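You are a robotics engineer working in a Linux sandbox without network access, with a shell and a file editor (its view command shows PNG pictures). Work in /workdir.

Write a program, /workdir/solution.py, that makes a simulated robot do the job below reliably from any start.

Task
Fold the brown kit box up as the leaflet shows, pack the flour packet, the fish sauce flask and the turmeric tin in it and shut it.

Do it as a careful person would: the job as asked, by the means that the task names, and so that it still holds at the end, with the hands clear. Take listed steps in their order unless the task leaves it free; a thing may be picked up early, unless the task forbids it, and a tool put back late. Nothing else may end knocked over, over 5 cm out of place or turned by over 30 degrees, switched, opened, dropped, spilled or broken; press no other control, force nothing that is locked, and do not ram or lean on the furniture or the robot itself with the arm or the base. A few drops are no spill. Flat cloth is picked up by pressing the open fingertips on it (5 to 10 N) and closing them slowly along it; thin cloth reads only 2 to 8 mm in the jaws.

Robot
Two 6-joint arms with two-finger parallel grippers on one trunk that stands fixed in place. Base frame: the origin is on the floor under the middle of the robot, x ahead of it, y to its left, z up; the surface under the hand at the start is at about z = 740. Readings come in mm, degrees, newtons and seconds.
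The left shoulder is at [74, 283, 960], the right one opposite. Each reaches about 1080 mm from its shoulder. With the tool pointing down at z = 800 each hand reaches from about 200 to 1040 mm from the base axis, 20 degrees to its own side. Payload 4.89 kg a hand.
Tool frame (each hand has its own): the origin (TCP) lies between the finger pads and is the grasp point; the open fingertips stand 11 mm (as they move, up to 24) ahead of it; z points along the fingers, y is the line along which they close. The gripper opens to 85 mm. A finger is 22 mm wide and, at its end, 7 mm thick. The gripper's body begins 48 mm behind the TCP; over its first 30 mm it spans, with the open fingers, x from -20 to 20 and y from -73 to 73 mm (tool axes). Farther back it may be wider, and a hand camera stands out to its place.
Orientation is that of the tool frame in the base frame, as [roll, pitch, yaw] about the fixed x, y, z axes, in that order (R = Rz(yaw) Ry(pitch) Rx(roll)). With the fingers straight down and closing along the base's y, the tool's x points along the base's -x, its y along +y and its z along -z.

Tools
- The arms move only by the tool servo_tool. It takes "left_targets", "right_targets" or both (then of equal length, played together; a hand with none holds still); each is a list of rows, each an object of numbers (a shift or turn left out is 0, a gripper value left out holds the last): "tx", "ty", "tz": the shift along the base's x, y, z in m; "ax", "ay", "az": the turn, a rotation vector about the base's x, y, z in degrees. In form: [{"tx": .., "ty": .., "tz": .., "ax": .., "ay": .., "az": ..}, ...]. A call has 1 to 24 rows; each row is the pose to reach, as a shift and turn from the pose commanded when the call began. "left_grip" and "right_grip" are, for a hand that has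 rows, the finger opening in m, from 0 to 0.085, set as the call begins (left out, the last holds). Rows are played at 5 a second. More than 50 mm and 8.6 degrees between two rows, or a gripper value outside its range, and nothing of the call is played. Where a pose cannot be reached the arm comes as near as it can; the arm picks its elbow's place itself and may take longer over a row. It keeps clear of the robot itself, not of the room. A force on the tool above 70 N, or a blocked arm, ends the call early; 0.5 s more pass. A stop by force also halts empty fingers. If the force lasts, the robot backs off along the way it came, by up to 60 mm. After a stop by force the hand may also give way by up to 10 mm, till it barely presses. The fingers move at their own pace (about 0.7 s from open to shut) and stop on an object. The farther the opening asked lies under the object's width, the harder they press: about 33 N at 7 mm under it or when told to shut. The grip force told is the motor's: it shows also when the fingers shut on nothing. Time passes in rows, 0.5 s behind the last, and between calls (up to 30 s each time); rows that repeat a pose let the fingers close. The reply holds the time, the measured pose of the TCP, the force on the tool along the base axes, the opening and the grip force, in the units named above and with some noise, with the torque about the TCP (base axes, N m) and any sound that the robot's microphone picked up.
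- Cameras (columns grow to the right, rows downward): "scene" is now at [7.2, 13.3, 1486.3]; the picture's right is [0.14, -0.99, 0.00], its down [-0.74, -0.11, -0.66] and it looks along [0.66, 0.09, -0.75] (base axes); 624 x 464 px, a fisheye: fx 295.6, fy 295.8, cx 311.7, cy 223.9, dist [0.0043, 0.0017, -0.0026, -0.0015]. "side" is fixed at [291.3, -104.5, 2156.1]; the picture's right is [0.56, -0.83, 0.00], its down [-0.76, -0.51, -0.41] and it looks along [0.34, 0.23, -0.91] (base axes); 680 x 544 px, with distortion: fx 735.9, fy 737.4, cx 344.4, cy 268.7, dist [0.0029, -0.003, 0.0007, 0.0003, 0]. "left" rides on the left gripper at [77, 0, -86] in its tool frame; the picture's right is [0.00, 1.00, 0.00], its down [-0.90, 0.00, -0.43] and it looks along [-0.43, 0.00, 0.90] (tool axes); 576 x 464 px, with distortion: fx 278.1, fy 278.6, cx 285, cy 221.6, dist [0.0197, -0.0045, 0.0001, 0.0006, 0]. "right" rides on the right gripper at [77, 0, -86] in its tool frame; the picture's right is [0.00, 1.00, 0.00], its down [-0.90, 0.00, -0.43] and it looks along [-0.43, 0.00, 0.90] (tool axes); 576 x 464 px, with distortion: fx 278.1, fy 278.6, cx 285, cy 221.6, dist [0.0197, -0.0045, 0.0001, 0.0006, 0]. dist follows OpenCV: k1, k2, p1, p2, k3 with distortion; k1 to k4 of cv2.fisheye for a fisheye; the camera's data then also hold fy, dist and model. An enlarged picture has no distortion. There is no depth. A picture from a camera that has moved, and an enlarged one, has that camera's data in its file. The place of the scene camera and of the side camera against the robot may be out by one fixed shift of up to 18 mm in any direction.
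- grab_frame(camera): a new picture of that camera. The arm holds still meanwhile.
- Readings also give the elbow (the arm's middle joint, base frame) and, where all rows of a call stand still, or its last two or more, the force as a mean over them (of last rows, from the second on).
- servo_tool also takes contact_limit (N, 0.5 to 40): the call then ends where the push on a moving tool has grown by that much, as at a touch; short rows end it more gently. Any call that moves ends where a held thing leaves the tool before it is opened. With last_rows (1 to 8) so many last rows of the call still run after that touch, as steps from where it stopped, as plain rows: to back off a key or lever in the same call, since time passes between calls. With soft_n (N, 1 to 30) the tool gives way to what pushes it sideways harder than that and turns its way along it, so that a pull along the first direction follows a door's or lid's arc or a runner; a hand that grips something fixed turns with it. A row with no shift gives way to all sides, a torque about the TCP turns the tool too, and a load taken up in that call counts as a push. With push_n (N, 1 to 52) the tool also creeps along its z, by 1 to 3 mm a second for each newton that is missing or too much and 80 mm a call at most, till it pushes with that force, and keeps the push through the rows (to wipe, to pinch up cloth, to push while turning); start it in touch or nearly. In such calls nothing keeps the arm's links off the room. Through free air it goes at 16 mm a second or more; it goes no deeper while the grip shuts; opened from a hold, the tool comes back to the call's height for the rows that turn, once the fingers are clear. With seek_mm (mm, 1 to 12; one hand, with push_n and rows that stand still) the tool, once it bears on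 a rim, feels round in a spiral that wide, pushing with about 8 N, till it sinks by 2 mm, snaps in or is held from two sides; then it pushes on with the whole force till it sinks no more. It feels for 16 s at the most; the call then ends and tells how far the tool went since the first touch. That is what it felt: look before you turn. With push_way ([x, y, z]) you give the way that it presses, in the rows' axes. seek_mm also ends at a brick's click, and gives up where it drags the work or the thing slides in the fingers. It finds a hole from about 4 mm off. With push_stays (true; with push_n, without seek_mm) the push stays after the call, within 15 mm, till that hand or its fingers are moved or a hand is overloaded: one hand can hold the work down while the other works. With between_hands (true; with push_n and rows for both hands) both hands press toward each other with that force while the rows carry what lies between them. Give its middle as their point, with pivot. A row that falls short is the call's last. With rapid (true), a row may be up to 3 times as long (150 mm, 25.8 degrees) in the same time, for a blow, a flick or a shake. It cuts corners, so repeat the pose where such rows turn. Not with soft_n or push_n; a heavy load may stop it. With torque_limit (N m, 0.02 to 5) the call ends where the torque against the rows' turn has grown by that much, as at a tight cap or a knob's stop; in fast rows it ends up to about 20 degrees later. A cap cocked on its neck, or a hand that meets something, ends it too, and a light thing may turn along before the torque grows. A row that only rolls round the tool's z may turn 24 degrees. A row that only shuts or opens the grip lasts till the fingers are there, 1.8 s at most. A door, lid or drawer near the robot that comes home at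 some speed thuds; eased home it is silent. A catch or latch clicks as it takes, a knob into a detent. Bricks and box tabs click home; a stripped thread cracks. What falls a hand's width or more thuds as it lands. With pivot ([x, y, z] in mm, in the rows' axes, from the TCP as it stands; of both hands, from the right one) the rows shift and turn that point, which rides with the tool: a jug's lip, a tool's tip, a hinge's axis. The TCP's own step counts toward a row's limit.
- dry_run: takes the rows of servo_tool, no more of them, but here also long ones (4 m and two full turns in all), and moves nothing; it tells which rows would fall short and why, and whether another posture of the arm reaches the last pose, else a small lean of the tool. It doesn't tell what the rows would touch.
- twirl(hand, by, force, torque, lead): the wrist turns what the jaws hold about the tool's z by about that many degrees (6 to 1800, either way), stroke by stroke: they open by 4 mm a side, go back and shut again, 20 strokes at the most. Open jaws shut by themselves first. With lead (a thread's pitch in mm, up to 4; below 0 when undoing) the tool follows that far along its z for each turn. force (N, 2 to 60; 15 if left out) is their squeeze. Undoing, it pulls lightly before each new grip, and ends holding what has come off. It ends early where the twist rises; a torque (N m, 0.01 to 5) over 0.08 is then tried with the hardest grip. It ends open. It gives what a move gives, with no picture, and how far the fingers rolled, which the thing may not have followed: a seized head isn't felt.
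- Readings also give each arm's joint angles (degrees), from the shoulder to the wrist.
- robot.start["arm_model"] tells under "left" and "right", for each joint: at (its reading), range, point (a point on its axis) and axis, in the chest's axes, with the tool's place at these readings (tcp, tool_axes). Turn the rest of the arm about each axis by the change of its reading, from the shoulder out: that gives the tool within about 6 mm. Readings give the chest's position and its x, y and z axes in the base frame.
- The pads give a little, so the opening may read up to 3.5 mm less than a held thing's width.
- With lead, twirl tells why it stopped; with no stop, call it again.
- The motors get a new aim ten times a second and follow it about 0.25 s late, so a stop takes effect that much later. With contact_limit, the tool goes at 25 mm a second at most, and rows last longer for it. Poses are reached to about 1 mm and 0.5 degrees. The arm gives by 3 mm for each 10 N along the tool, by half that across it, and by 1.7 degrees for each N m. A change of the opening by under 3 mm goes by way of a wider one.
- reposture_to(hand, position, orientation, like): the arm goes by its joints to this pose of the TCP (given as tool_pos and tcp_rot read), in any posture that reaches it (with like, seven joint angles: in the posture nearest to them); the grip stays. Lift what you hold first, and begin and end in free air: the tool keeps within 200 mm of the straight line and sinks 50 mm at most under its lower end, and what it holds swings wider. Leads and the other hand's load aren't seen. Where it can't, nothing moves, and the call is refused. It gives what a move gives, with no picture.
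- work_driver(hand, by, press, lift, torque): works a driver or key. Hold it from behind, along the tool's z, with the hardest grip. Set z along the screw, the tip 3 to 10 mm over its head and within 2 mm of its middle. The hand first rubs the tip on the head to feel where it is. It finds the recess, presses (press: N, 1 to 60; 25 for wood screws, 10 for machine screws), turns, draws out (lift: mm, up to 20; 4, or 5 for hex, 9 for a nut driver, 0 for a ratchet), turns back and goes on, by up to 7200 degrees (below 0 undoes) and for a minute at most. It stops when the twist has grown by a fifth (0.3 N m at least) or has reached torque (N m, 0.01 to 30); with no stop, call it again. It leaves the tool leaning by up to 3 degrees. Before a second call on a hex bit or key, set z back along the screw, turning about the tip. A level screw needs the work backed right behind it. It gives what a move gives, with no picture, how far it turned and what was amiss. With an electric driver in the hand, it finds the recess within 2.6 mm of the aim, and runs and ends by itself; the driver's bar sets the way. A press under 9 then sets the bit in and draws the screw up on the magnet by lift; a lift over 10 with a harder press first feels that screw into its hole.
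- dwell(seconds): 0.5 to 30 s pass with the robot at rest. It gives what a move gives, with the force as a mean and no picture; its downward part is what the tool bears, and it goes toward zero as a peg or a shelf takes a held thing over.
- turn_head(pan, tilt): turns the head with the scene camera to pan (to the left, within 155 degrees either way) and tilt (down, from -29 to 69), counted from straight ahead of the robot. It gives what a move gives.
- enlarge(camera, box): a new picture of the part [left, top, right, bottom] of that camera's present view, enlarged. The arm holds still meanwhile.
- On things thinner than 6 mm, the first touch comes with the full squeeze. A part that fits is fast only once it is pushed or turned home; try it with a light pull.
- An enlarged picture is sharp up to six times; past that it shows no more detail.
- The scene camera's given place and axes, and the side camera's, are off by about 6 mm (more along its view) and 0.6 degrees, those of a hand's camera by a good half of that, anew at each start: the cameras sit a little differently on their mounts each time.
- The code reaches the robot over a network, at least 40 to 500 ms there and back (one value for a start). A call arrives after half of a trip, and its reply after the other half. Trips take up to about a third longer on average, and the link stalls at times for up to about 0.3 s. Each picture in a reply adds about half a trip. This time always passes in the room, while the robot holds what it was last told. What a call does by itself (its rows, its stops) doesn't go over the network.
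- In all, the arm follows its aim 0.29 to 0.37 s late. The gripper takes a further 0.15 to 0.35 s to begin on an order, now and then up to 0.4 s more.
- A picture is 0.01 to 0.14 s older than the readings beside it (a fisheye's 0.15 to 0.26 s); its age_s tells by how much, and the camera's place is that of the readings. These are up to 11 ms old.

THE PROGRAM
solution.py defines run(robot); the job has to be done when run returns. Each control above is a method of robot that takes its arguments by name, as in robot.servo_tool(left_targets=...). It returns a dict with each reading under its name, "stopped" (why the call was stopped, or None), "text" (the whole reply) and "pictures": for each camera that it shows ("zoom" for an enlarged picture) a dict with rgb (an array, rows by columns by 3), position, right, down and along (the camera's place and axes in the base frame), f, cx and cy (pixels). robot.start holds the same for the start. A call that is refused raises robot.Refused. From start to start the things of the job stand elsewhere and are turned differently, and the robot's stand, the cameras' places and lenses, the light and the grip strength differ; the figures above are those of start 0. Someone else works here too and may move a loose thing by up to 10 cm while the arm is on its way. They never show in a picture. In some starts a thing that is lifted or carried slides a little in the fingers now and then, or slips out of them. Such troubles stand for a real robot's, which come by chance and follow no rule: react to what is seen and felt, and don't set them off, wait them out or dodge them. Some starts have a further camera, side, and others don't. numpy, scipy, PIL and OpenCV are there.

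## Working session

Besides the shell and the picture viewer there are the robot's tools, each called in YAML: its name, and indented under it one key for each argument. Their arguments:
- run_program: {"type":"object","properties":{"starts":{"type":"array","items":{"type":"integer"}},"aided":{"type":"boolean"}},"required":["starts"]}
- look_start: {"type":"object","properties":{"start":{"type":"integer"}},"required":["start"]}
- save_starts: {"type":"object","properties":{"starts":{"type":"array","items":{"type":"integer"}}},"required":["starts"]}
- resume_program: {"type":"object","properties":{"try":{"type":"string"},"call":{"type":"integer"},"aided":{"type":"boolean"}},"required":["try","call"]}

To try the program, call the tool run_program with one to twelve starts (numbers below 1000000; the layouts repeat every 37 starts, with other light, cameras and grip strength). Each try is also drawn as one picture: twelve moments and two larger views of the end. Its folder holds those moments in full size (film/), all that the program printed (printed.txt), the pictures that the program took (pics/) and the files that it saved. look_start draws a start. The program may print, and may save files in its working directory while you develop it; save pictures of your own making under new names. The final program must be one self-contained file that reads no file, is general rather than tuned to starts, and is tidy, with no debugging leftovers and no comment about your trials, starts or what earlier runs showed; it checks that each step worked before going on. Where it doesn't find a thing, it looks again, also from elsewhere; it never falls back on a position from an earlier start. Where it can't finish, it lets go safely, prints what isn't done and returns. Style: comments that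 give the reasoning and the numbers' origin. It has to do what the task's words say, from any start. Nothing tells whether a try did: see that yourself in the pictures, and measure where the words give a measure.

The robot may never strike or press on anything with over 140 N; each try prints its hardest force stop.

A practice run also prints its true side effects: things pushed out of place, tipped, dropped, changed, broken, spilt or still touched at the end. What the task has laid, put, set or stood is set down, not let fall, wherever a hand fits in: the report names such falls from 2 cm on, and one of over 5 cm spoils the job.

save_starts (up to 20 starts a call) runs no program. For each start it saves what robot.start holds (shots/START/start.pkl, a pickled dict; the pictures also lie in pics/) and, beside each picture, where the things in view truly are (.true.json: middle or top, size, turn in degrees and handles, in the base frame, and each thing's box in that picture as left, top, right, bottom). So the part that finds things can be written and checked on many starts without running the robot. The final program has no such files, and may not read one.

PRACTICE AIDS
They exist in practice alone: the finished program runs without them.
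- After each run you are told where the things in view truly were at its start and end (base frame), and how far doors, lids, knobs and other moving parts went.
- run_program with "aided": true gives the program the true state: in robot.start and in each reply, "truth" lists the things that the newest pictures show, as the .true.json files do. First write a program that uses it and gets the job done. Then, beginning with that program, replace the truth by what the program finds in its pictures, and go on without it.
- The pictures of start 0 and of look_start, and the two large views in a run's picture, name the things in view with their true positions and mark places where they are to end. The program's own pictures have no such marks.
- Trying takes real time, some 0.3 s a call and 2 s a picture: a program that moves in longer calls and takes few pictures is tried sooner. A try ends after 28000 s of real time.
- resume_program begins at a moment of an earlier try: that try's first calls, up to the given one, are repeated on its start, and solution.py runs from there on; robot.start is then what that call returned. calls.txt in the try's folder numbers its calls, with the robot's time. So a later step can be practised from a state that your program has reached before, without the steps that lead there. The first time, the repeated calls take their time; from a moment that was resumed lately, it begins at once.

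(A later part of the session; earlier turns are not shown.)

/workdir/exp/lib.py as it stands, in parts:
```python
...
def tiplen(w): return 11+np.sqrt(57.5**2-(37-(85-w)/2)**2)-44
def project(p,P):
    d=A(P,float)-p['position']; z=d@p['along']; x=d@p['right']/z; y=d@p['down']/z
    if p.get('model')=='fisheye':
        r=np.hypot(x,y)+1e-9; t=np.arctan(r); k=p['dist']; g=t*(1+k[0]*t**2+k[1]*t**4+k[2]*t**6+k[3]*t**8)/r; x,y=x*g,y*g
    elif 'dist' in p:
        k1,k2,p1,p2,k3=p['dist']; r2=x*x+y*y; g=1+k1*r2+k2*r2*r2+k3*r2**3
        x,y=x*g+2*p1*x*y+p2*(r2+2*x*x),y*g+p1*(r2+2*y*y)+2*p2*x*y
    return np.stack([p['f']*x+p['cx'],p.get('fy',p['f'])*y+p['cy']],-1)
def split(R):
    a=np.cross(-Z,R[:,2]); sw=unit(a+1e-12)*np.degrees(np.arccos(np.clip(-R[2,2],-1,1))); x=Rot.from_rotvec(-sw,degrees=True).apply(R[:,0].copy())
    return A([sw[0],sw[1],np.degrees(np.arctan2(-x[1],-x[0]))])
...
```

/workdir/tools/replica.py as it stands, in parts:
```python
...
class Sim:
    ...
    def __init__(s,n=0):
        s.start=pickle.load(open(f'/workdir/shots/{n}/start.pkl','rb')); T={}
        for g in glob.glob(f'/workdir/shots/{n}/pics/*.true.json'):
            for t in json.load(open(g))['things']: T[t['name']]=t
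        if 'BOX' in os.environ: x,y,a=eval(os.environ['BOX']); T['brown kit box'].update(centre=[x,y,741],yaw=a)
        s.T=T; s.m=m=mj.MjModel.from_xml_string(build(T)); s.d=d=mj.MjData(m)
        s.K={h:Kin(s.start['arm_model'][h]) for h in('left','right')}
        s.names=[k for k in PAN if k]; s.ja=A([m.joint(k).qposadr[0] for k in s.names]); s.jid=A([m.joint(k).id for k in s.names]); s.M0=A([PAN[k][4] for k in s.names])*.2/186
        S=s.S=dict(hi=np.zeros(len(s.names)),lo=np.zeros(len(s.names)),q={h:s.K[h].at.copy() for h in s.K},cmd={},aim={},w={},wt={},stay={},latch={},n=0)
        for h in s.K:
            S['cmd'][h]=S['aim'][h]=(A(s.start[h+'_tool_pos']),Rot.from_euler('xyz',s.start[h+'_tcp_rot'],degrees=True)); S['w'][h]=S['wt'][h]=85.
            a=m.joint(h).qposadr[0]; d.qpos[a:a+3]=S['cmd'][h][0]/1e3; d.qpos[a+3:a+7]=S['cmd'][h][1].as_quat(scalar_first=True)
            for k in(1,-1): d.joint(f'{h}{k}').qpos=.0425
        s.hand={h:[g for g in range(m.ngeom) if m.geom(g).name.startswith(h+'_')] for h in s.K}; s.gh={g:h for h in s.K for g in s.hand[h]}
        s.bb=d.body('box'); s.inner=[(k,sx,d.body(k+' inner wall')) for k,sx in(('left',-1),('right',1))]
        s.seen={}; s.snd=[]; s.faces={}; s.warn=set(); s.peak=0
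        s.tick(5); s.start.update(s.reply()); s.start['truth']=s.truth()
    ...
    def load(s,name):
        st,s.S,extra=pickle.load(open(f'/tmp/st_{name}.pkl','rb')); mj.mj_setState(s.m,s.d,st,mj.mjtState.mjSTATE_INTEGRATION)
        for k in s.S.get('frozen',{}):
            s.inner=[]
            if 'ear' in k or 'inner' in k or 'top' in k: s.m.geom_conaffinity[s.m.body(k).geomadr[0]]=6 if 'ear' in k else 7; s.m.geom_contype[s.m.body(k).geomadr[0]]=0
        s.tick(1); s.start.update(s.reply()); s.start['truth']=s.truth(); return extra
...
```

resume_program:
  try: "025_start0"
  call: 187

```text
start 0: the program crashed; ended at 436 s after 0 calls; force stops 0; side effects: none; picture: runs/027_start0/film.png
truly, at the start (base frame, mm): brown kit box middle [691.0, 68.0, 741.0], turned -90.0 degrees; flour packet middle [664.0, 453.0, 748.0], turned -146.0 degrees; brown kit box inside top [695.0, 68.0, 743.0], turned -90.0 degrees; fish sauce flask middle [724.0, -288.0, 748.0], turned -164.0 degrees; turmeric tin middle [838.0, -215.0, 748.0], turned -55.0 degrees; brown kit box left inner wall middle [692.0, 277.0, 741.0], turned to 0.0 degrees (shut 90.0, open 0.0); brown kit box right front ear middle [599.0, -47.0, 741.0], turned to -0.0 degrees (shut 90.0, open 0.0); brown kit box left wall top middle [692.0, 238.0, 741.0], turned to 0.0 degrees (shut 90.0, open 0.0); brown kit box right inner wall middle [690.0, -141.0, 741.0], turned to 0.0 degrees (shut 90.0, open 0.0); brown kit box left front ear middle [600.0, 184.0, 741.0], turned to -0.0 degrees (shut 90.0, open 0.0); brown kit box right wall top middle [691.0, -102.0, 741.0], turned to 0.0 degrees (shut 90.0, open 0.0); brown kit box left outer wall middle [691.0, 198.0,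 741.0], turned to -0.0 degrees (shut 90.0, open 0.0); brown kit box right outer wall middle [691.0, -62.0, 741.0], turned to -0.0 degrees (shut 90.0, open 0.0); brown kit box front wall middle [598.0, 69.0, 741.0], turned to -0.0 degrees (shut 90.0, open 0.0); brown kit box left back ear middle [783.0, 183.0, 741.0], turned to 0.0 degrees (shut 90.0, open 0.0); brown kit box right back ear middle [782.0, -47.0, 741.0], turned to 0.0 degrees (shut 90.0, open 0.0)
truly, at the end (base frame, mm): brown kit box middle [644.0, 68.0, 741.0], turned -90.0 degrees; flour packet middle [645.0, 100.0, 751.0], turned -179.0 degrees; brown kit box inside top [648.0, 68.0, 743.0], turned -90.0 degrees; fish sauce flask middle [645.0, 33.0, 751.0], turned -179.0 degrees; turmeric tin middle [645.0, 92.0, 768.0], turned -54.0 degrees; brown kit box left lid wing middle [674.0, 150.0, 869.0], turned to 90.3 degrees (shut 90.0, open 0.0); brown kit box left wall top middle [644.0, 158.0, 815.0], turned to 90.1 degrees (shut 90.0, open 0.0); brown kit box left back ear middle [675.0, 158.0, 776.0], turned to 89.5 degrees (shut 90.0, open 0.0); brown kit box left outer wall middle [644.0, 162.0, 778.0], turned to 89.6 degrees (shut 90.0, open 0.0); brown kit box left inner wall middle [644.0, 154.0, 779.0], turned to 89.4 degrees (shut 90.0, open 0.0); brown kit box left front ear middle [613.0, 158.0, 777.0], turned to 89.5 degrees (shut 90.0, open 0.0); brown kit box right lid wing middle [674.0, -14.0, 869.0], turned to 89.4 degrees (shut 90.0, open 0.0); brown kit box right wall top middle [644.0, -22.0, 814.0], turned to 91.6 degrees (shut 90.0, open 0.0); brown kit box right front ear middle [613.0, -22.0, 777.0], turned to 89.5 degrees (shut 90.0, open 0.0); brown kit box lid middle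 [701.0, 68.0, 869.0], turned to -1.3 degrees (shut 90.0, open 0.0); brown kit box right outer wall middle [644.0, -26.0, 778.0], turned to 89.6 degrees (shut 90.0, open 0.0)
truly, parts that move: brown kit box left inner wall turns from 90 (shut) to 0 (open) degrees: 0 at the start, 0 to 89.4 on the way, 89.4 at the end; brown kit box right front ear turns from 90 (shut) to 0 (open) degrees: -0 at the start, -0 to 89.5 on the way, 89.5 at the end; brown kit box left wall top turns from 90 (shut) to 0 (open) degrees: 0 at the start, 0 to 90.1 on the way, 90.1 at the end; brown kit box right inner wall turns from 90 (shut) to 0 (open) degrees: 0 at the start, 0 to 0 on the way, 0 at the end; brown kit box left front ear turns from 90 (shut) to 0 (open) degrees: -0 at the start, -0 to 89.5 on the way, 89.5 at the end; brown kit box right wall top turns from 90 (shut) to 0 (open) degrees: 0 at the start, 0 to 91.6 on the way, 91.6 at the end; brown kit box left outer wall turns from 90 (shut) to 0 (open) degrees: -0 at the start, -0 to 89.6 on the way, 89.6 at the end; brown kit box right outer wall turns from 90 (shut) to 0 (open) degrees: -0 at the start, -0 to 89.6 on the way, 89.6 at the end
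Traceback (most recent call last):
  File "solution.py", line 354, in run
    b=Bot(robot); b.setbox(); r=robot.dwell(seconds=1); b.last=r; b.sync('right'); b.sync('left')
                  ~~~~~~~~^^
  File "solution.py", line 36, in setbox
    if c is None: c=s.T['box']['centre']; yaw=s.T['box']['yaw']
                    ~~~^^^^^^^
KeyError: 'box'
```

```bash
cd /workdir; ./last | cut -c1-220; cat L/printed.txt
```

```text
/workdir/runs/027_start0
Traceback (most recent call last):
  File "solution.py", line 354, in run
    b=Bot(robot); b.setbox(); r=robot.dwell(seconds=1); b.last=r; b.sync('right'); b.sync('left')
                  ~~~~~~~~^^
  File "solution.py", line 36, in setbox
    if c is None: c=s.T['box']['centre']; yaw=s.T['box']['yaw']
                    ~~~^^^^^^^
KeyError: 'box'
```

resume_program:
  try: "025_start0"
  call: 187
  aided: true

```text
start 0: the program ran to its end; ended at 487 s after 37 calls; force stops 0; side effects: none; picture: runs/028_start0/film.png
truly, at the start (base frame, mm): brown kit box middle [691.0, 68.0, 741.0], turned -90.0 degrees; flour packet middle [664.0, 453.0, 748.0], turned -146.0 degrees; brown kit box inside top [695.0, 68.0, 743.0], turned -90.0 degrees; fish sauce flask middle [724.0, -288.0, 748.0], turned -164.0 degrees; turmeric tin middle [838.0, -215.0, 748.0], turned -55.0 degrees; brown kit box left inner wall middle [692.0, 277.0, 741.0], turned to 0.0 degrees (shut 90.0, open 0.0); brown kit box right front ear middle [599.0, -47.0, 741.0], turned to -0.0 degrees (shut 90.0, open 0.0); brown kit box left wall top middle [692.0, 238.0, 741.0], turned to 0.0 degrees (shut 90.0, open 0.0); brown kit box right inner wall middle [690.0, -141.0, 741.0], turned to 0.0 degrees (shut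 90.0, open 0.0); brown kit box left front ear middle [600.0, 184.0, 741.0], turned to -0.0 degrees (shut 90.0, open 0.0); brown kit box right wall top middle [691.0, -102.0, 741.0], turned to 0.0 degrees (shut 90.0, open 0.0); brown kit box left outer wall middle [691.0, 198.0, 741.0], turned to -0.0 degrees (shut 90.0, open 0.0); brown kit box right outer wall middle [691.0, -62.0, 741.0], turned to -0.0 degrees (shut 90.0, open 0.0); brown kit box front wall middle [598.0, 69.0, 741.0], turned to -0.0 degrees (shut 90.0, open 0.0); brown kit box left back ear middle [783.0, 183.0, 741.0], turned to 0.0 degrees (shut 90.0, open 0.0); brown kit box right back ear middle [782.0, -47.0, 741.0], turned to 0.0 degrees (shut 90.0, open 0.0)
truly, at the end (base frame, mm): brown kit box middle [644.0, 68.0, 741.0], turned -90.0 degrees; flour packet middle [645.0, 100.0, 751.0], turned -179.0 degrees; brown kit box inside top [648.0, 68.0, 743.0], turned -90.0 degrees; fish sauce flask middle [645.0, 33.0, 751.0], turned -179.0 degrees; turmeric tin middle [645.0, 92.0, 768.0], turned -54.0 degrees; brown kit box right wall top middle [644.0, -22.0, 814.0], turned to 91.6 degrees (shut 90.0, open 0.0); brown kit box right outer wall middle [644.0, -26.0, 778.0], turned to 89.6 degrees (shut 90.0, open 0.0); brown kit box left lid wing middle [674.0, 150.0, 869.0], turned to 90.3 degrees (shut 90.0, open 0.0); brown kit box right front ear middle [613.0, -22.0, 777.0], turned to 89.5 degrees (shut 90.0, open 0.0); brown kit box right inner wall middle [644.0, -18.0, 778.0], turned to 87.9 degrees (shut 90.0, open 0.0); brown kit box left wall top middle [644.0, 158.0, 815.0], turned to 90.1 degrees (shut 90.0, open 0.0); brown kit box right lid wing middle [674.0, -14.0, 869.0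], turned to 89.4 degrees (shut 90.0, open 0.0); brown kit box left outer wall middle [644.0, 162.0, 778.0], turned to 89.6 degrees (shut 90.0, open 0.0); brown kit box left inner wall middle [644.0, 154.0, 779.0], turned to 89.4 degrees (shut 90.0, open 0.0); brown kit box left front ear middle [613.0, 158.0, 777.0], turned to 89.5 degrees (shut 90.0, open 0.0); brown kit box lid middle [701.0, 68.0, 869.0], turned to -1.3 degrees (shut 90.0, open 0.0)
truly, parts that move: brown kit box left inner wall turns from 90 (shut) to 0 (open) degrees: 0 at the start, 0 to 89.4 on the way, 89.4 at the end; brown kit box right front ear turns from 90 (shut) to 0 (open) degrees: -0 at the start, -0 to 89.5 on the way, 89.5 at the end; brown kit box left wall top turns from 90 (shut) to 0 (open) degrees: 0 at the start, 0 to 90.1 on the way, 90.1 at the end; brown kit box right inner wall turns from 90 (shut) to 0 (open) degrees: 0 at the start, 0 to 87.9 on the way, 87.9 at the end; brown kit box left front ear turns from 90 (shut) to 0 (open) degrees: -0 at the start, -0 to 89.5 on the way, 89.5 at the end; brown kit box right wall top turns from 90 (shut) to 0 (open) degrees: 0 at the start, 0 to 91.6 on the way, 91.6 at the end; brown kit box left outer wall turns from 90 (shut) to 0 (open) degrees: -0 at the start, -0 to 89.6 on the way, 89.6 at the end; brown kit box right outer wall turns from 90 (shut) to 0 (open) degrees: -0 at the start, -0 to 89.6 on the way, 89.6 at the end
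time: 487.2
left_tool_pos: [692.8, 281.0, 883.3]
left_tcp_rot: [-179.5, -70.2, -90.6]
left_force: [0.1, -0.1, 0.0]
left_mean force: [-0.3, 0.11, -0.14]
left_moment: [0.02, 0.0, -0.02]
left_gripper_width: 76.2
left_grasp_force: 0.0
left_joint angles: [-20.1, 37.8, 0.0, 93.9, 88.0, 28.0, 42.5]
left_elbow: [306.3, 503.9, 1293.2]
right_tool_pos: [624.1, -151.3, 812.2]
right_tcp_rot: [-179.8, -59.9, 89.9]
right_force: [0.0, -0.2, 0.0]
right_mean force: [0.25, 0.09, 0.06]
right_moment: [0.02, 0.0, 0.0]
right_gripper_width: 30.0
right_grasp_force: 0.0
right_joint angles: [-7.7, 37.6, 0.0, 112.5, 136.9, 31.0, 74.8]
right_elbow: [316.4, -448.0, 1297.7]
chest position: [0.0, 0.1, 960.0]
chest axes: [[1.0, 0.0, 0.0], [0.0, 1.0, 0.0], [0.0, 0.0, 1.0]]
head pan, tilt: [8.1, 48.5]
```

```bash
cd /workdir; ./last | cut -c1-220; cat L/printed.txt
```

```text
/workdir/runs/028_start0
(150, 0, 270) 40 err [-3.7  0.8  0.1] [0.2 0.1 0.2] after [-3.4  0.6  0.4]
(0, 50, 270) 40 err [-2.2  1.1  1. ] [0.2 0.1 0.3] after [-2.2  1.1  0.9]
(0, 50, 240) 10 err [-0.9  1.3  0.7] [0.3 0.2 0.3] after [-1.   1.2  0.8]
(0, 20, 240) 10 err [-0.1 -0.1 -0.2] [0.3 0.2 0.3] after [-0.1 -0.3 -0.1]
(0, -10, 240) 10 err [-0.9  0.5  0.2] [0.3 0.2 0.3] after [-1.   0.6  0.2]
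(0, 20, 240) 10 err [-2.   0.2  0.8] [0.2 0.2 0.3] after [-1.9  0.2  0.8]
(0, 20, 270) 10 err [-1.4 -0.2  0.4] [0.3 0.2 0.3] after [-1.5 -0.3  0.9]
(30, 20, 270) 10 err [-1.   0.6  1.4] [0.3 0.3 0.3] after [-1.2  0.6  1.3]
(0, 20, 270) 10 err [-1.2 -0.2  1. ] [0.3 0.2 0.3] after [-1.   0.   1.2]
(200, -20, 120) 40 err [-0.9  0.7 -0.6] [ 0.3  -0.29  0.03] after [-1.1  0.6 -0.9]
(200, -20, 60) 25 err [-1.   0.3 -0.3] [ 0.3  -0.39  0.1 ] after [-0.9  0.2 -0.4]
(230, -20, 60) 10 err [-1.4  0.3  0.3] [ 0.3  -0.29  0.13] after [-1.4  0.3  0.4]
(200, -20, 60) 10 err [-0.9  0.9 -0.5] [ 0.3  -0.39  0.1 ] after [-0.8  0.9 -0.6]
(200, -20, 60) 40 err [-0.8  0.7  0.7] [-0.15 -0.1   0.06] after [-1.   0.8  0.8]
(200, 10, 60) 10 err [-1.3  0.9 -0.1] [-0.15 -0.1   0.16] after [-1.5  0.8 -0.2]
(200, -20, 60) 10 err [-0.4  0.7  0.1] [-0.1  -0.1   0.07] after [-0.5  0.9  0.3]
(200, -20, 40) 10 err [-1.3  0.9  0.6] [-0.05 -0.1   0.09] after [-1.1  0.7  0.4]
(200, -20, 60) 10 err [-1.1 -0.2  0.2] [-0.15 -0.1   0.16] after [-1.2  0.1  0.3]
time: 487.2
left_tool_pos: [692.8, 281.0, 883.3]
left_tcp_rot: [-179.5, -70.2, -90.6]
left_force: [0.1, -0.1, 0.0]
left_mean force: [-0.3, 0.11, -0.14]
left_moment: [0.02, 0.0, -0.02]
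left_gripper_width: 76.2
left_grasp_force: 0.0
left_joint angles: [-20.1, 37.8, 0.0, 93.9, 88.0, 28.0, 42.5]
left_elbow: [306.3, 503.9, 1293.2]
right_tool_pos: [624.1, -151.3, 812.2]
right_tcp_rot: [-179.8, -59.9, 89.9]
right_force: [0.0, -0.2, 0.0]
right_mean force: [0.25, 0.09, 0.06]
right_moment: [0.02, 0.0, 0.0]
right_gripper_width: 30.0
right_grasp_force: 0.0
right_joint angles: [-7.7, 37.6, 0.0, 112.5, 136.9, 31.0, 74.8]
right_elbow: [316.4, -448.0, 1297.7]
chest position: [0.0, 0.1, 960.0]
chest axes: [[1.0, 0.0, 0.0], [0.0, 1.0, 0.0], [0.0, 0.0, 1.0]]
head pan, tilt: [8.1, 48.5]
```

```bash
cd /workdir
cat tools/rect.py; python3 - <<'E'
import json,glob,pickle,numpy as np
names={}
for n in range(37):
    T={}
    for g in glob.glob(f'shots/{n}/pics/*.true.json'):
        for t in json.load(open(g))['things']: T[t['name']]=t
    s=pickle.load(open(f'shots/{n}/start.pkl','rb'))
    for k in T: names[k]=names.get(k,0)+1
    b=T['brown kit box']
    print(n,b['centre'],b['yaw'],[ (T[k]['centre'][:2]) if k in T else None for k in('flour packet','fish sauce flask','turmeric tin')],s['head pan, tilt'],np.round(s['pictures']['scene']['position']),'side' in s['pictures'],np.round(s['left_tool_pos']),np.round(s['right_tool_pos']))
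print({k:v for k,v in names.items() if 'kit box' not in k})
print(s.keys()); print({k:v for k,v in s['pictures']['scene'].items() if k!='rgb'})
E
```

```text
import pickle,numpy as np,cv2
P=pickle.load(open('runs/004_start0/P.pkl','rb'))
def proj(p,X):
    d=X-p['position']; z=d@p['along']; x=d@p['right']/z; y=d@p['down']/z
    if 'dist' in p:
        k1,k2,p1,p2,k3=p['dist']; r2=x*x+y*y; g=1+k1*r2+k2*r2*r2+k3*r2**3
        x,y=x*g+2*p1*x*y+p2*(r2+2*x*x),y*g+p1*(r2+2*y*y)+2*p2*x*y
    return p['f']*x+p['cx'],p.get('fy',p['f'])*y+p['cy']
s=3
u,v=np.meshgrid(np.arange(-270,270,1/s),np.arange(330,-150,-1/s))
a=np.radians(-90.3)
X=np.stack([691+u*np.cos(a)-v*np.sin(a),68.3+u*np.sin(a)+v*np.cos(a),743+0*u],-1)
out=None
for p in P:
    mx,my=proj(p,X); im=cv2.remap(p['rgb'],mx.astype('f4'),my.astype('f4'),cv2.INTER_CUBIC)
    ok=(mx>1)&(my>1)&(mx<p['rgb'].shape[1]-2)&(my<p['rgb'].shape[0]-2)
    if out is None: out=im
    else: out[ok]=im[ok]
cv2.imwrite('pics/rect_raw.png',out[:,:,::-1])
for g in range(-250,270,50):
    cv2.line(out,((g+270)*s,0),((g+270)*s,12),(255,255,255),1); cv2.putText(out,str(g),((g+270)*s,25),0,0.5,(255,255,255))
for g in range(-100,330,50):
    cv2.line(out,(0,(330-g)*s),(12,(330-g)*s),(255,255,255),1); cv2.putText(out,str(g),(14,(330-g)*s),0,0.5,(255,255,255))
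cv2.imwrite('pics/rect.png',out[:,:,::-1])
0 [691.0, 68.0, 741.0] -90.0 [[664.0, 453.0], [724.0, -288.0], [838.0, -215.0]] [8.1, 48.5] [   7.   13. 1486.] True [ 578.  340. 1060.] [ 534. -170. 1058.]
1 [728.0, -111.0, 741.0] -114.0 [[632.0, 251.0], [748.0, -459.0], [645.0, -488.0]] [-9.4, 47.7] [   8.  -16. 1488.] True [ 546.  128. 1036.] [ 545. -427.  994.]
2 [772.0, -40.0, 741.0] 159.0 [[694.0, 364.0], [717.0, -399.0], [545.0, -389.0]] [8.3, 44.8] [  11.   14. 1492.] True [ 524.  198. 1063.] [ 664. -323. 1022.]
3 [651.0, -37.0, 741.0] -110.0 [[734.0, 324.0], [623.0, -345.0], [832.0, -438.0]] [10.8, 54.0] [  -0.   16. 1478.] True [ 581.  162. 1042.] [ 517. -344. 1037.]
4 [562.0, -107.0, 741.0] -71.0 [[536.0, 290.0], [684.0, -463.0], [495.0, -440.0]] [7.4, 54.8] [-1.000e+00  1.100e+01  1.476e+03] True [ 554.   84. 1035.] [ 474. -403. 1028.]
5 [637.0, 2.0, 741.0] -88.0 [[553.0, 376.0], [561.0, -411.0], [752.0, -293.0]] [-20.8, 51.3] [-1.000e+00 -3.200e+01  1.482e+03] True [ 692.  265. 1043.] [ 677. -384. 1060.]
6 [731.0, -97.0, 741.0] -71.0 [[783.0, 387.0], [979.0, -298.0], [607.0, -398.0]] [20.1, 51.3] [-1.000e+00  3.100e+01  1.482e+03] True [679. 143. 986.] [ 615. -290. 1022.]
7 [675.0, 50.0, 741.0] -92.0 [[696.0, 412.0], [664.0, -269.0], [766.0, -353.0]] [2.3, 29.8] [  25.    4. 1520.] True [707. 221. 979.] [ 693. -382. 1028.]
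8 [722.0, -7.0, 741.0] -100.0 [[560.0, 313.0], [513.0, -45.0], [648.0, -309.0]] [-0.3, 47.0] [  10.   -0. 1489.] True [ 679.  331. 1078.] [ 702. -232.  998.]
9 [671.0, -39.0, 741.0] -106.0 [[690.0, 348.0], [700.0, -330.0], [804.0, -331.0]] [-5.9, 54.2] [   0.   -9. 1477.] True [ 645.  200. 1067.] [ 660. -399. 1015.]
10 [625.0, -56.0, 741.0] -113.0 [[496.0, 237.0], [586.0, -450.0], [458.0, -226.0]] [-18.4, 43.0] [   9.  -32. 1496.] True [ 550.  110. 1040.] [ 611. -418. 1006.]
11 [762.0, 129.0, 741.0] 176.0 [[619.0, 338.0], [707.0, -290.0], [613.0, -393.0]] [6.1, 54.9] [  -0.    9. 1476.] True [ 621.  225. 1005.] [ 500. -253. 1068.]
12 [579.0, 77.0, 741.0] -124.0 [[609.0, 313.0], [630.0, -225.0], [667.0, -357.0]] [-13.4, 63.6] [ -15.  -17. 1464.] True [591. 207. 991.] [ 655. -244. 1011.]
13 [728.0, -101.0, 741.0] -104.0 [[682.0, 219.0], [727.0, -374.0], [852.0, -446.0]] [-2.9, 43.7] [  14.   -5. 1494.] True [ 549.  114. 1060.] [ 589. -414. 1066.]
14 [580.0, 122.0, 741.0] -99.0 [[603.0, 480.0], [715.0, -210.0], [591.0, -273.0]] [14.0, 51.1] [   2.   22. 1482.] True [ 663.  377. 1037.] [ 605. -186. 1034.]
15 [554.0, -122.0, 741.0] -59.0 [[663.0, 307.0], [717.0, -453.0], [503.0, -414.0]] [-5.9, 58.0] [  -5.   -8. 1472.] True [ 559.   37. 1021.] [ 503. -466. 1042.]
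16 [702.0, 45.0, 741.0] -100.0 [[692.0, 361.0], [777.0, -261.0], [668.0, -346.0]] [11.0, 51.3] [   3.   17. 1482.] True [ 517.  218. 1047.] [ 623. -253. 1072.]
17 [696.0, -61.0, 741.0] -118.0 [[786.0, 357.0], [705.0, -343.0], [893.0, -430.0]] [-3.9, 56.2] [  -2.   -6. 1474.] True [ 538.  157. 1035.] [ 564. -336. 1005.]
18 [781.0, 13.0, 741.0] 34.0 [[653.0, 352.0], [697.0, -293.0], [688.0, -389.0]] [-12.4, 45.9] [   9.  -21. 1491.] True [643. 269. 984.] [ 620. -379. 1049.]
19 [608.0, -6.0, 741.0] -116.0 [[616.0, 316.0], [635.0, -371.0], [629.0, -258.0]] [-2.8, 63.0] [ -12.   -4. 1465.] True [ 652.  254. 1048.] [ 630. -268.  975.]
20 [642.0, 98.0, 741.0] -92.0 [[607.0, 433.0], [630.0, -241.0], [537.0, -135.0]] [4.2, 43.6] [  14.    7. 1495.] True [ 576.  318. 1048.] [ 623. -162. 1007.]
21 [720.0, -209.0, 741.0] -11.0 [[583.0, 88.0], [539.0, -368.0], [561.0, -497.0]] [-37.1, 45.3] [  -8.  -59. 1492.] True [ 560.    5. 1080.] [ 465. -453.  991.]
22 [676.0, -92.0, 741.0] -10.0 [[542.0, 251.0], [631.0, -427.0], [554.0, -334.0]] [-9.9, 48.0] [   7.  -16. 1487.] True [547. 121. 988.] [ 497. -372. 1001.]
23 [777.0, -18.0, 741.0] 15.0 [[604.0, 461.0], [820.0, -284.0], [732.0, -361.0]] [3.4, 56.8] [  -3.    5. 1473.] True [ 678.  302. 1007.] [ 564. -292. 1026.]
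24 [715.0, 3.0, 741.0] -121.0 [[698.0, 221.0], [880.0, -408.0], [644.0, -299.0]] [3.9, 57.1] [  -3.    6. 1473.] True [ 680.  186. 1019.] [ 549. -365. 1058.]
25 [714.0, 11.0, 741.0] -76.0 [[823.0, 502.0], [904.0, -150.0], [654.0, -231.0]] [15.1, 59.8] [ -10.   21. 1469.] True [ 649.  342. 1020.] [ 686. -291.  999.]
26 [720.0, -74.0, 741.0] -8.0 [[497.0, 349.0], [778.0, -294.0], [619.0, -420.0]] [-6.5, 49.6] [   6.  -10. 1484.] True [ 571.  213. 1013.] [ 552. -290.  998.]
27 [737.0, -10.0, 741.0] -96.0 [[714.0, 413.0], [565.0, -226.0], [497.0, -379.0]] [-1.8, 51.3] [   5.   -3. 1482.] True [ 538.  157. 1029.] [ 705. -379. 1028.]
28 [604.0, -33.0, 741.0] -122.0 [[569.0, 206.0], [700.0, -370.0], [577.0, -309.0]] [-6.0, 50.3] [   5.  -10. 1483.] True [ 549.  112. 1065.] [ 521. -300. 1065.]
29 [609.0, 87.0, 741.0] -103.0 [[600.0, 396.0], [858.0, -174.0], [553.0, -233.0]] [1.5, 55.6] [-1.000e+00  2.000e+00  1.475e+03] True [ 706.  361. 1038.] [ 622. -277. 1012.]
30 [730.0, -148.0, 741.0] 46.0 [[655.0, 297.0], [966.0, -269.0], [765.0, -387.0]] [0.1, 43.0] [  14.    0. 1496.] True [ 546.  127. 1069.] [ 582. -434. 1073.]
31 [616.0, -56.0, 741.0] -64.0 [[592.0, 231.0], [669.0, -363.0], [604.0, -549.0]] [-33.3, 41.1] [-1.000e+00 -5.600e+01  1.499e+03] True [ 618.   96. 1022.] [ 493. -372. 1065.]
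32 [602.0, 85.0, 741.0] -70.0 [[699.0, 352.0], [613.0, -220.0], [510.0, -187.0]] [21.3, 29.2] [  18.   40. 1521.] True [531. 264. 982.] [ 627. -241. 1022.]
33 [708.0, -105.0, 741.0] -32.0 [[542.0, 193.0], [556.0, -391.0], [512.0, -163.0]] [0.3, 45.3] [1.200e+01 1.000e+00 1.492e+03] True [ 556.   74. 1038.] [ 550. -333.  973.]
34 [784.0, 107.0, 741.0] -163.0 [[690.0, 385.0], [774.0, -328.0], [661.0, -181.0]] [14.5, 56.7] [  -5.   21. 1474.] True [ 614.  226. 1062.] [ 538. -157. 1005.]
35 [773.0, 151.0, 741.0] -156.0 [[747.0, 428.0], [718.0, -230.0], [645.0, -136.0]] [4.7, 47.7] [   9.    8. 1488.] True [626. 334. 975.] [ 680. -271.  997.]
36 [783.0, -86.0, 741.0] 11.0 [[663.0, 437.0], [740.0, -318.0], [602.0, -368.0]] [-3.0, 45.8] [  11.   -5. 1491.] True [ 548.  117. 1066.] [ 566. -356. 1077.]
{'flour packet': 37, 'fish sauce flask': 37, 'turmeric tin': 37, 'leaflet': 2}
dict_keys(['stopped', 'text', 'time', 'left_tool_pos', 'left_tcp_rot', 'left_force', 'left_moment', 'left_gripper_width', 'left_grasp_force', 'left_joint angles', 'left_elbow', 'right_tool_pos', 'right_tcp_rot', 'right_force', 'right_moment', 'right_gripper_width', 'right_grasp_force', 'right_joint angles', 'right_elbow', 'chest position', 'chest axes', 'head pan, tilt', 'pictures', 'arm_model'])
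{'position': array([  11.1,   -5.1, 1490.7]), 'right': array([-0.0521, -0.9986,  0.    ]), 'down': array([-0.7165,  0.0374, -0.6966]), 'along': array([ 0.6956, -0.0363, -0.7175]), 'f': 295.6, 'cx': 311.7, 'cy': 223.9, 'fy': 295.8, 'dist': array([ 0.0043,  0.0017, -0.0026, -0.0015]), 'model': 'fisheye', 'age_s': 0.173}
```

```bash
cd /workdir; cat > /tmp/top.py <<'E'
import pickle,numpy as np,cv2,sys
src=open('/workdir/exp/lib.py').read(); A=np.array
exec(src[src.index('def project'):src.index('def split')])
tiles=[]
for n in range(37):
    s=pickle.load(open(f'/workdir/shots/{n}/start.pkl','rb')); p=s['pictures']['scene']
    y,x=np.meshgrid(np.arange(800,-800,-5.),np.arange(1450,350,-5.))
    uv=project(p,np.stack([x,y,0*x+740],-1)).astype('f4')
    im=cv2.remap(p['rgb'],uv[...,0],uv[...,1],cv2.INTER_LINEAR)
    cv2.putText(im,str(n),(3,18),0,.7,(255,0,0),2); im[-1]=0; im[:,-1]=0; tiles.append(im)
tiles+=[0*tiles[0]]*5
cv2.imwrite('/workdir/pics/top.jpg',np.vstack([np.hstack(tiles[i:i+6]) for i in range(0,42,6)])[:,:,::-1])
E
python3 /tmp/top.py; grep -l leaflet shots/*/pics/*.true.json; python3 -c "
import json,glob
for g in glob.glob('shots/*/pics/*.true.json'):
    for t in json.load(open(g))['things']:
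        if t['name']=='leaflet': print(t)"
```

```text
shots/29/pics/000_left.true.json
shots/29/pics/000_right.true.json
shots/29/pics/000_scene.true.json
shots/29/pics/000_side.true.json
shots/5/pics/000_left.true.json
shots/5/pics/000_right.true.json
shots/5/pics/000_scene.true.json
shots/5/pics/000_side.true.json
{'name': 'leaflet', 'centre': [982.0, 380.0, 873.0], 'size': [420.0, 193.0, 265.0], 'yaw': -93.0, 'tilt': 0, 'foot_top_z': [740.0, 1005.0], 'box': [361, 27, 477, 233]}
{'name': 'leaflet', 'centre': [982.0, 380.0, 873.0], 'size': [420.0, 193.0, 265.0], 'yaw': -93.0, 'tilt': 0, 'foot_top_z': [740.0, 1005.0], 'box': [61, 111, 186, 219]}
{'name': 'leaflet', 'centre': [982.0, 380.0, 873.0], 'size': [420.0, 193.0, 265.0], 'yaw': -93.0, 'tilt': 0, 'foot_top_z': [740.0, 1005.0], 'box': [559, 299, 591, 349]}
{'name': 'leaflet', 'centre': [982.0, 380.0, 873.0], 'size': [420.0, 193.0, 265.0], 'yaw': -93.0, 'tilt': 0, 'foot_top_z': [740.0, 1005.0], 'box': [207, 265, 507, 467]}
{'name': 'leaflet', 'centre': [967.0, 392.0, 873.0], 'size': [420.0, 193.0, 265.0], 'yaw': -80.0, 'tilt': 0, 'foot_top_z': [740.0, 1005.0], 'box': [-3, 96, 222, 349]}
{'name': 'leaflet', 'centre': [967.0, 392.0, 873.0], 'size': [420.0, 193.0, 265.0], 'yaw': -80.0, 'tilt': 0, 'foot_top_z': [740.0, 1005.0], 'box': [152, 55, 280, 151]}
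{'name': 'leaflet', 'centre': [967.0, 392.0, 873.0], 'size': [420.0, 193.0, 265.0], 'yaw': -80.0, 'tilt': 0, 'foot_top_z': [740.0, 1005.0], 'box': [537, 319, 591, 370]}
{'name': 'leaflet', 'centre': [967.0, 392.0, 873.0], 'size': [420.0, 193.0, 265.0], 'yaw': -80.0, 'tilt': 0, 'foot_top_z': [740.0, 1005.0], 'box': [152, 234, 523, 467]}
```

View /workdir/pics/top.jpg

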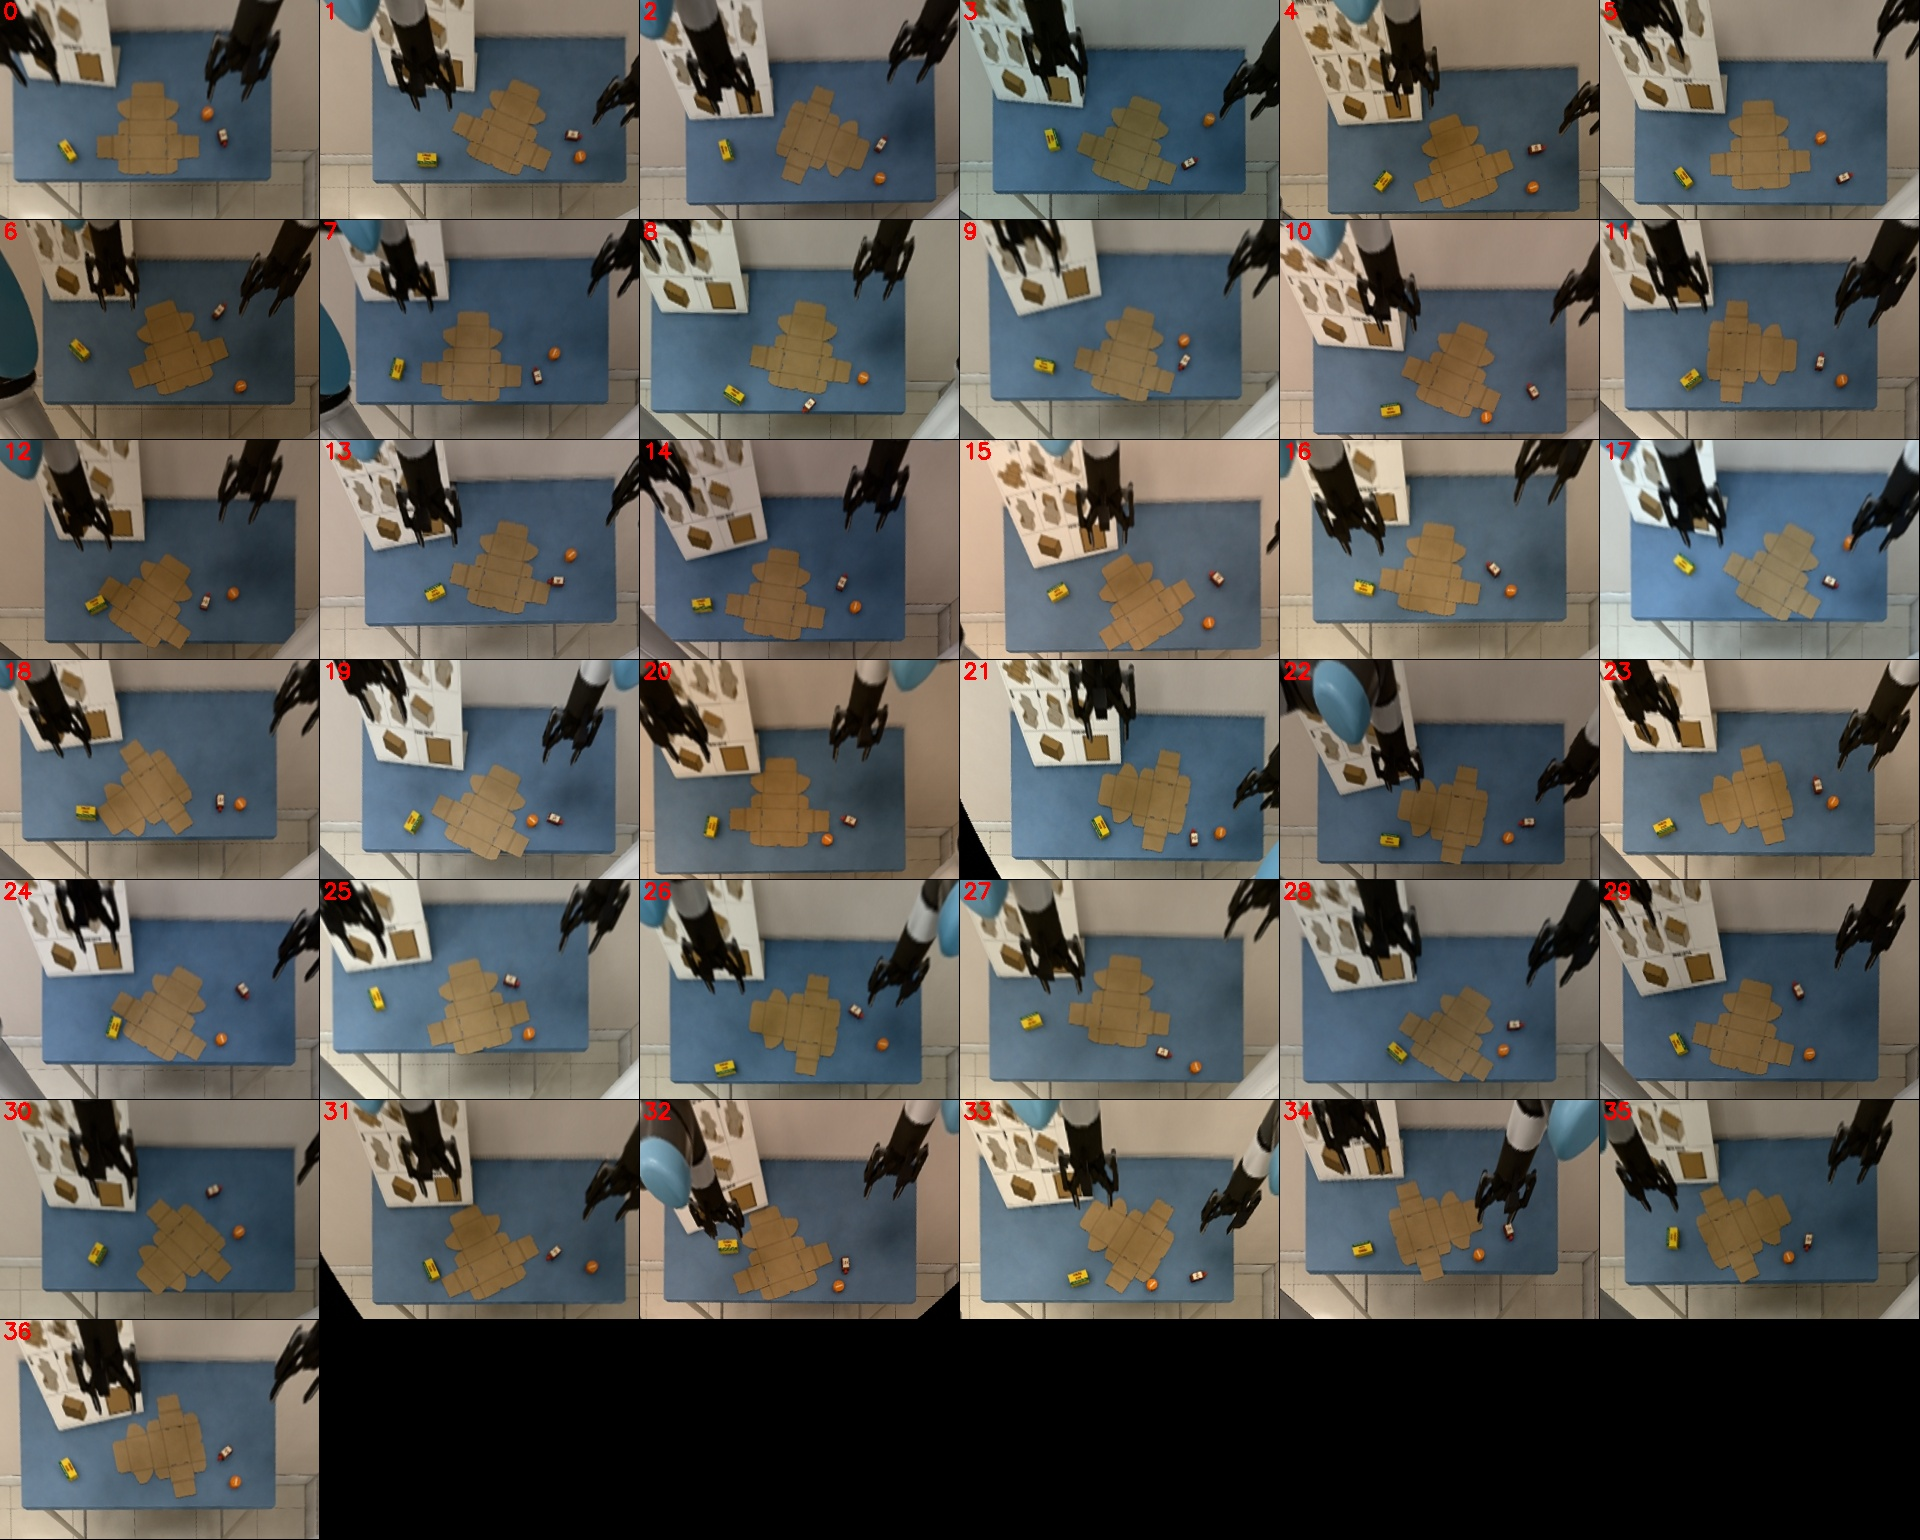

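```bash
cd /workdir; grep -l dry_run runs/*/solution.py | tail -3; for d in $(grep -l dry_run runs/*/solution.py | tail -2); do grep -n dry_run $d | cut -c1-250; grep -i -m6 "row" $(dirname $d)/log.txt $(dirname $d)/printed.txt | cut -c1-400; done; cat tools/mock.py tools/kin.py; grep -h "would meet\|out of reach" runs/*/replies.txt | cut -c1-400 | sort | uniq | head
```

```text
"""Kinematic stand-in for the robot: only catches Python errors and row-limit violations."""
import sys,os,pickle,json,glob,runpy,numpy as np
from scipy.spatial.transform import Rotation as Rot
sys.path.insert(0,'/workdir/tools')
from kin import Kin
class Refused(Exception): pass
class M:
    Refused=Refused
    def __init__(s,n=0):
        s.start=pickle.load(open(f'/workdir/shots/{n}/start.pkl','rb'))
        T={}
        for f in glob.glob(f'/workdir/shots/{n}/pics/*.true.json'):
            for t in json.load(open(f))['things']: T[t['name']]=t
        s.start['truth']=list(T.values()); s.st=dict(s.start); s.n=0; s.rows=0
        s.K={h:Kin(s.start['arm_model'][h]) for h in('left','right')}; s.q={h:s.K[h].at.copy() for h in s.K}
    def servo_tool(s,**k):
        s.st=dict(s.st); s.n+=1
        for h in('left','right'):
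            R=k.get(h+'_targets')
            if not R: continue
            assert len(R)<=24
            pt=np.zeros(3); pr=Rot.identity()
            for r in R:
                t=np.array([r.get(a,0) for a in('tx','ty','tz')])*1000; v=Rot.from_rotvec([r.get(a,0) for a in('ax','ay','az')],degrees=True)
                assert np.linalg.norm(t-pt)<=50.01 and np.degrees((v*pr.inv()).magnitude())<=8.61,(h,t-pt,np.degrees((v*pr.inv()).magnitude()))
                pt,pr=t,v
                q,e=s.K[h].ik(s.st[h+'_tool_pos']+t,(v*Rot.from_euler('xyz',s.st[h+'_tcp_rot'],degrees=True)).as_matrix(),s.q[h]); g=s.K[h].rng
                if e>1 or (q<g[:,0]).any() or (q>g[:,1]).any() or np.abs(q-s.q[h]).max()>25: print('IK call',s.n,h,q.round(),round(e))
                s.q[h]=q
            s.st[h+'_tool_pos']=list(s.st[h+'_tool_pos']+t); s.st[h+'_tcp_rot']=list((v*Rot.from_euler('xyz',s.st[h+'_tcp_rot'],degrees=True)).as_euler('xyz',degrees=True))
            if h+'_grip' in k: s.st[h+'_gripper_width']=k[h+'_grip']*1000
            n=len(R)
        s.st['time']+=n*.2+.6
        s.st['text']=''; return s.st
    def dwell(s,seconds): return s.st
    def turn_head(s,pan,tilt): return s.st
    def dry_run(s,**k): return s.st
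    def grab_frame(s,camera): return dict(s.st,pictures={camera:s.start['pictures'][camera]})
    def enlarge(s,camera,box): return dict(s.st,pictures={'zoom':s.start['pictures'][camera]})
os.makedirs('/tmp/mock',exist_ok=True); os.chdir('/tmp/mock')
m=M(int(sys.argv[1]) if len(sys.argv)>1 else 0); runpy.run_path('/workdir/solution.py')['run'](m); print('mock ok',m.n,'calls',round(m.st['time']),'s')
import numpy as np
from scipy.spatial.transform import Rotation as Rot
class Kin:
    def __init__(s,m,chest=(0,0,960)):
        k=[0,1,3,4,5,6]; s.at=np.array(m['at'])[k]; s.rng=np.array(m['range'])[k]; s.P=np.array(m['point'])[k]+chest
        s.a=np.array(m['axis'])[k]; s.a/=np.linalg.norm(s.a,axis=1)[:,None]; s.t=np.array(m['tcp'])+chest; s.R=Rot.from_matrix(np.array(m['tool_axes']).T).as_matrix()
    def fk(s,q):
        R=np.eye(3); t=np.zeros(3); P=[];Ax=[]; s.T=[]
        for i in range(6):
            P.append(R@s.P[i]+t); Ax.append(R@s.a[i])
            a=s.a[i]; th=np.radians(q[i]-s.at[i]); K=np.array([[0,-a[2],a[1]],[a[2],0,-a[0]],[-a[1],a[0],0]])
            Ri=np.eye(3)+np.sin(th)*K+(1-np.cos(th))*K@K
            t=t+R@(s.P[i]-Ri@s.P[i]); R=R@Ri; s.T.append((R,t))
        return R@s.t+t,R@s.R,np.array(P),np.array(Ax)
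    def ik(s,p,R,q,n=30):
        q=np.array(q,float)
        for _ in range(n):
            t,Rc,P,Ax=s.fk(q); e=np.r_[p-t,300*Rot.from_matrix(R@Rc.T).as_rotvec()]
            if np.linalg.norm(e)<0.02: break
            J=np.vstack([np.cross(Ax,t-P).T,300*Ax.T]); d=np.degrees(np.linalg.solve(J.T@J+4*np.eye(6),J.T@e)); q+=d*min(1,15/np.abs(d).max())
        return q,np.linalg.norm(e)
right hand out of reach, approached as far as the arm can: row 1 (row 1: joint 6 at its end (1 is at the shoulder); short by 13.0 mm and 7.0 degrees)
right hand out of reach, approached as far as the arm can: row 1 (row 1: joint 6 at its end (1 is at the shoulder); short by 4.0 mm and 6.0 degrees)
right hand out of reach, approached as far as the arm can: row 10 (row 10: joint 6 at its end (1 is at the shoulder); short by 5.0 mm and 5.0 degrees)
right hand out of reach, approached as far as the arm can: row 16 (row 16: the arm would meet the robot's body; short by 8.0 mm and 3.0 degrees)
right hand out of reach, approached as far as the arm can: row 2 (row 2: the arm would meet the robot's body; short by 5.0 mm and 0.0 degrees)
right hand out of reach, approached as far as the arm can: row 22 (row 22: joint 6 at its end (1 is at the shoulder); short by 5.0 mm and 3.0 degrees)
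right hand out of reach, approached as far as the arm can: row 9 (row 9: the arm would meet the other arm; short by 30.0 mm and 1.0 degrees)
```

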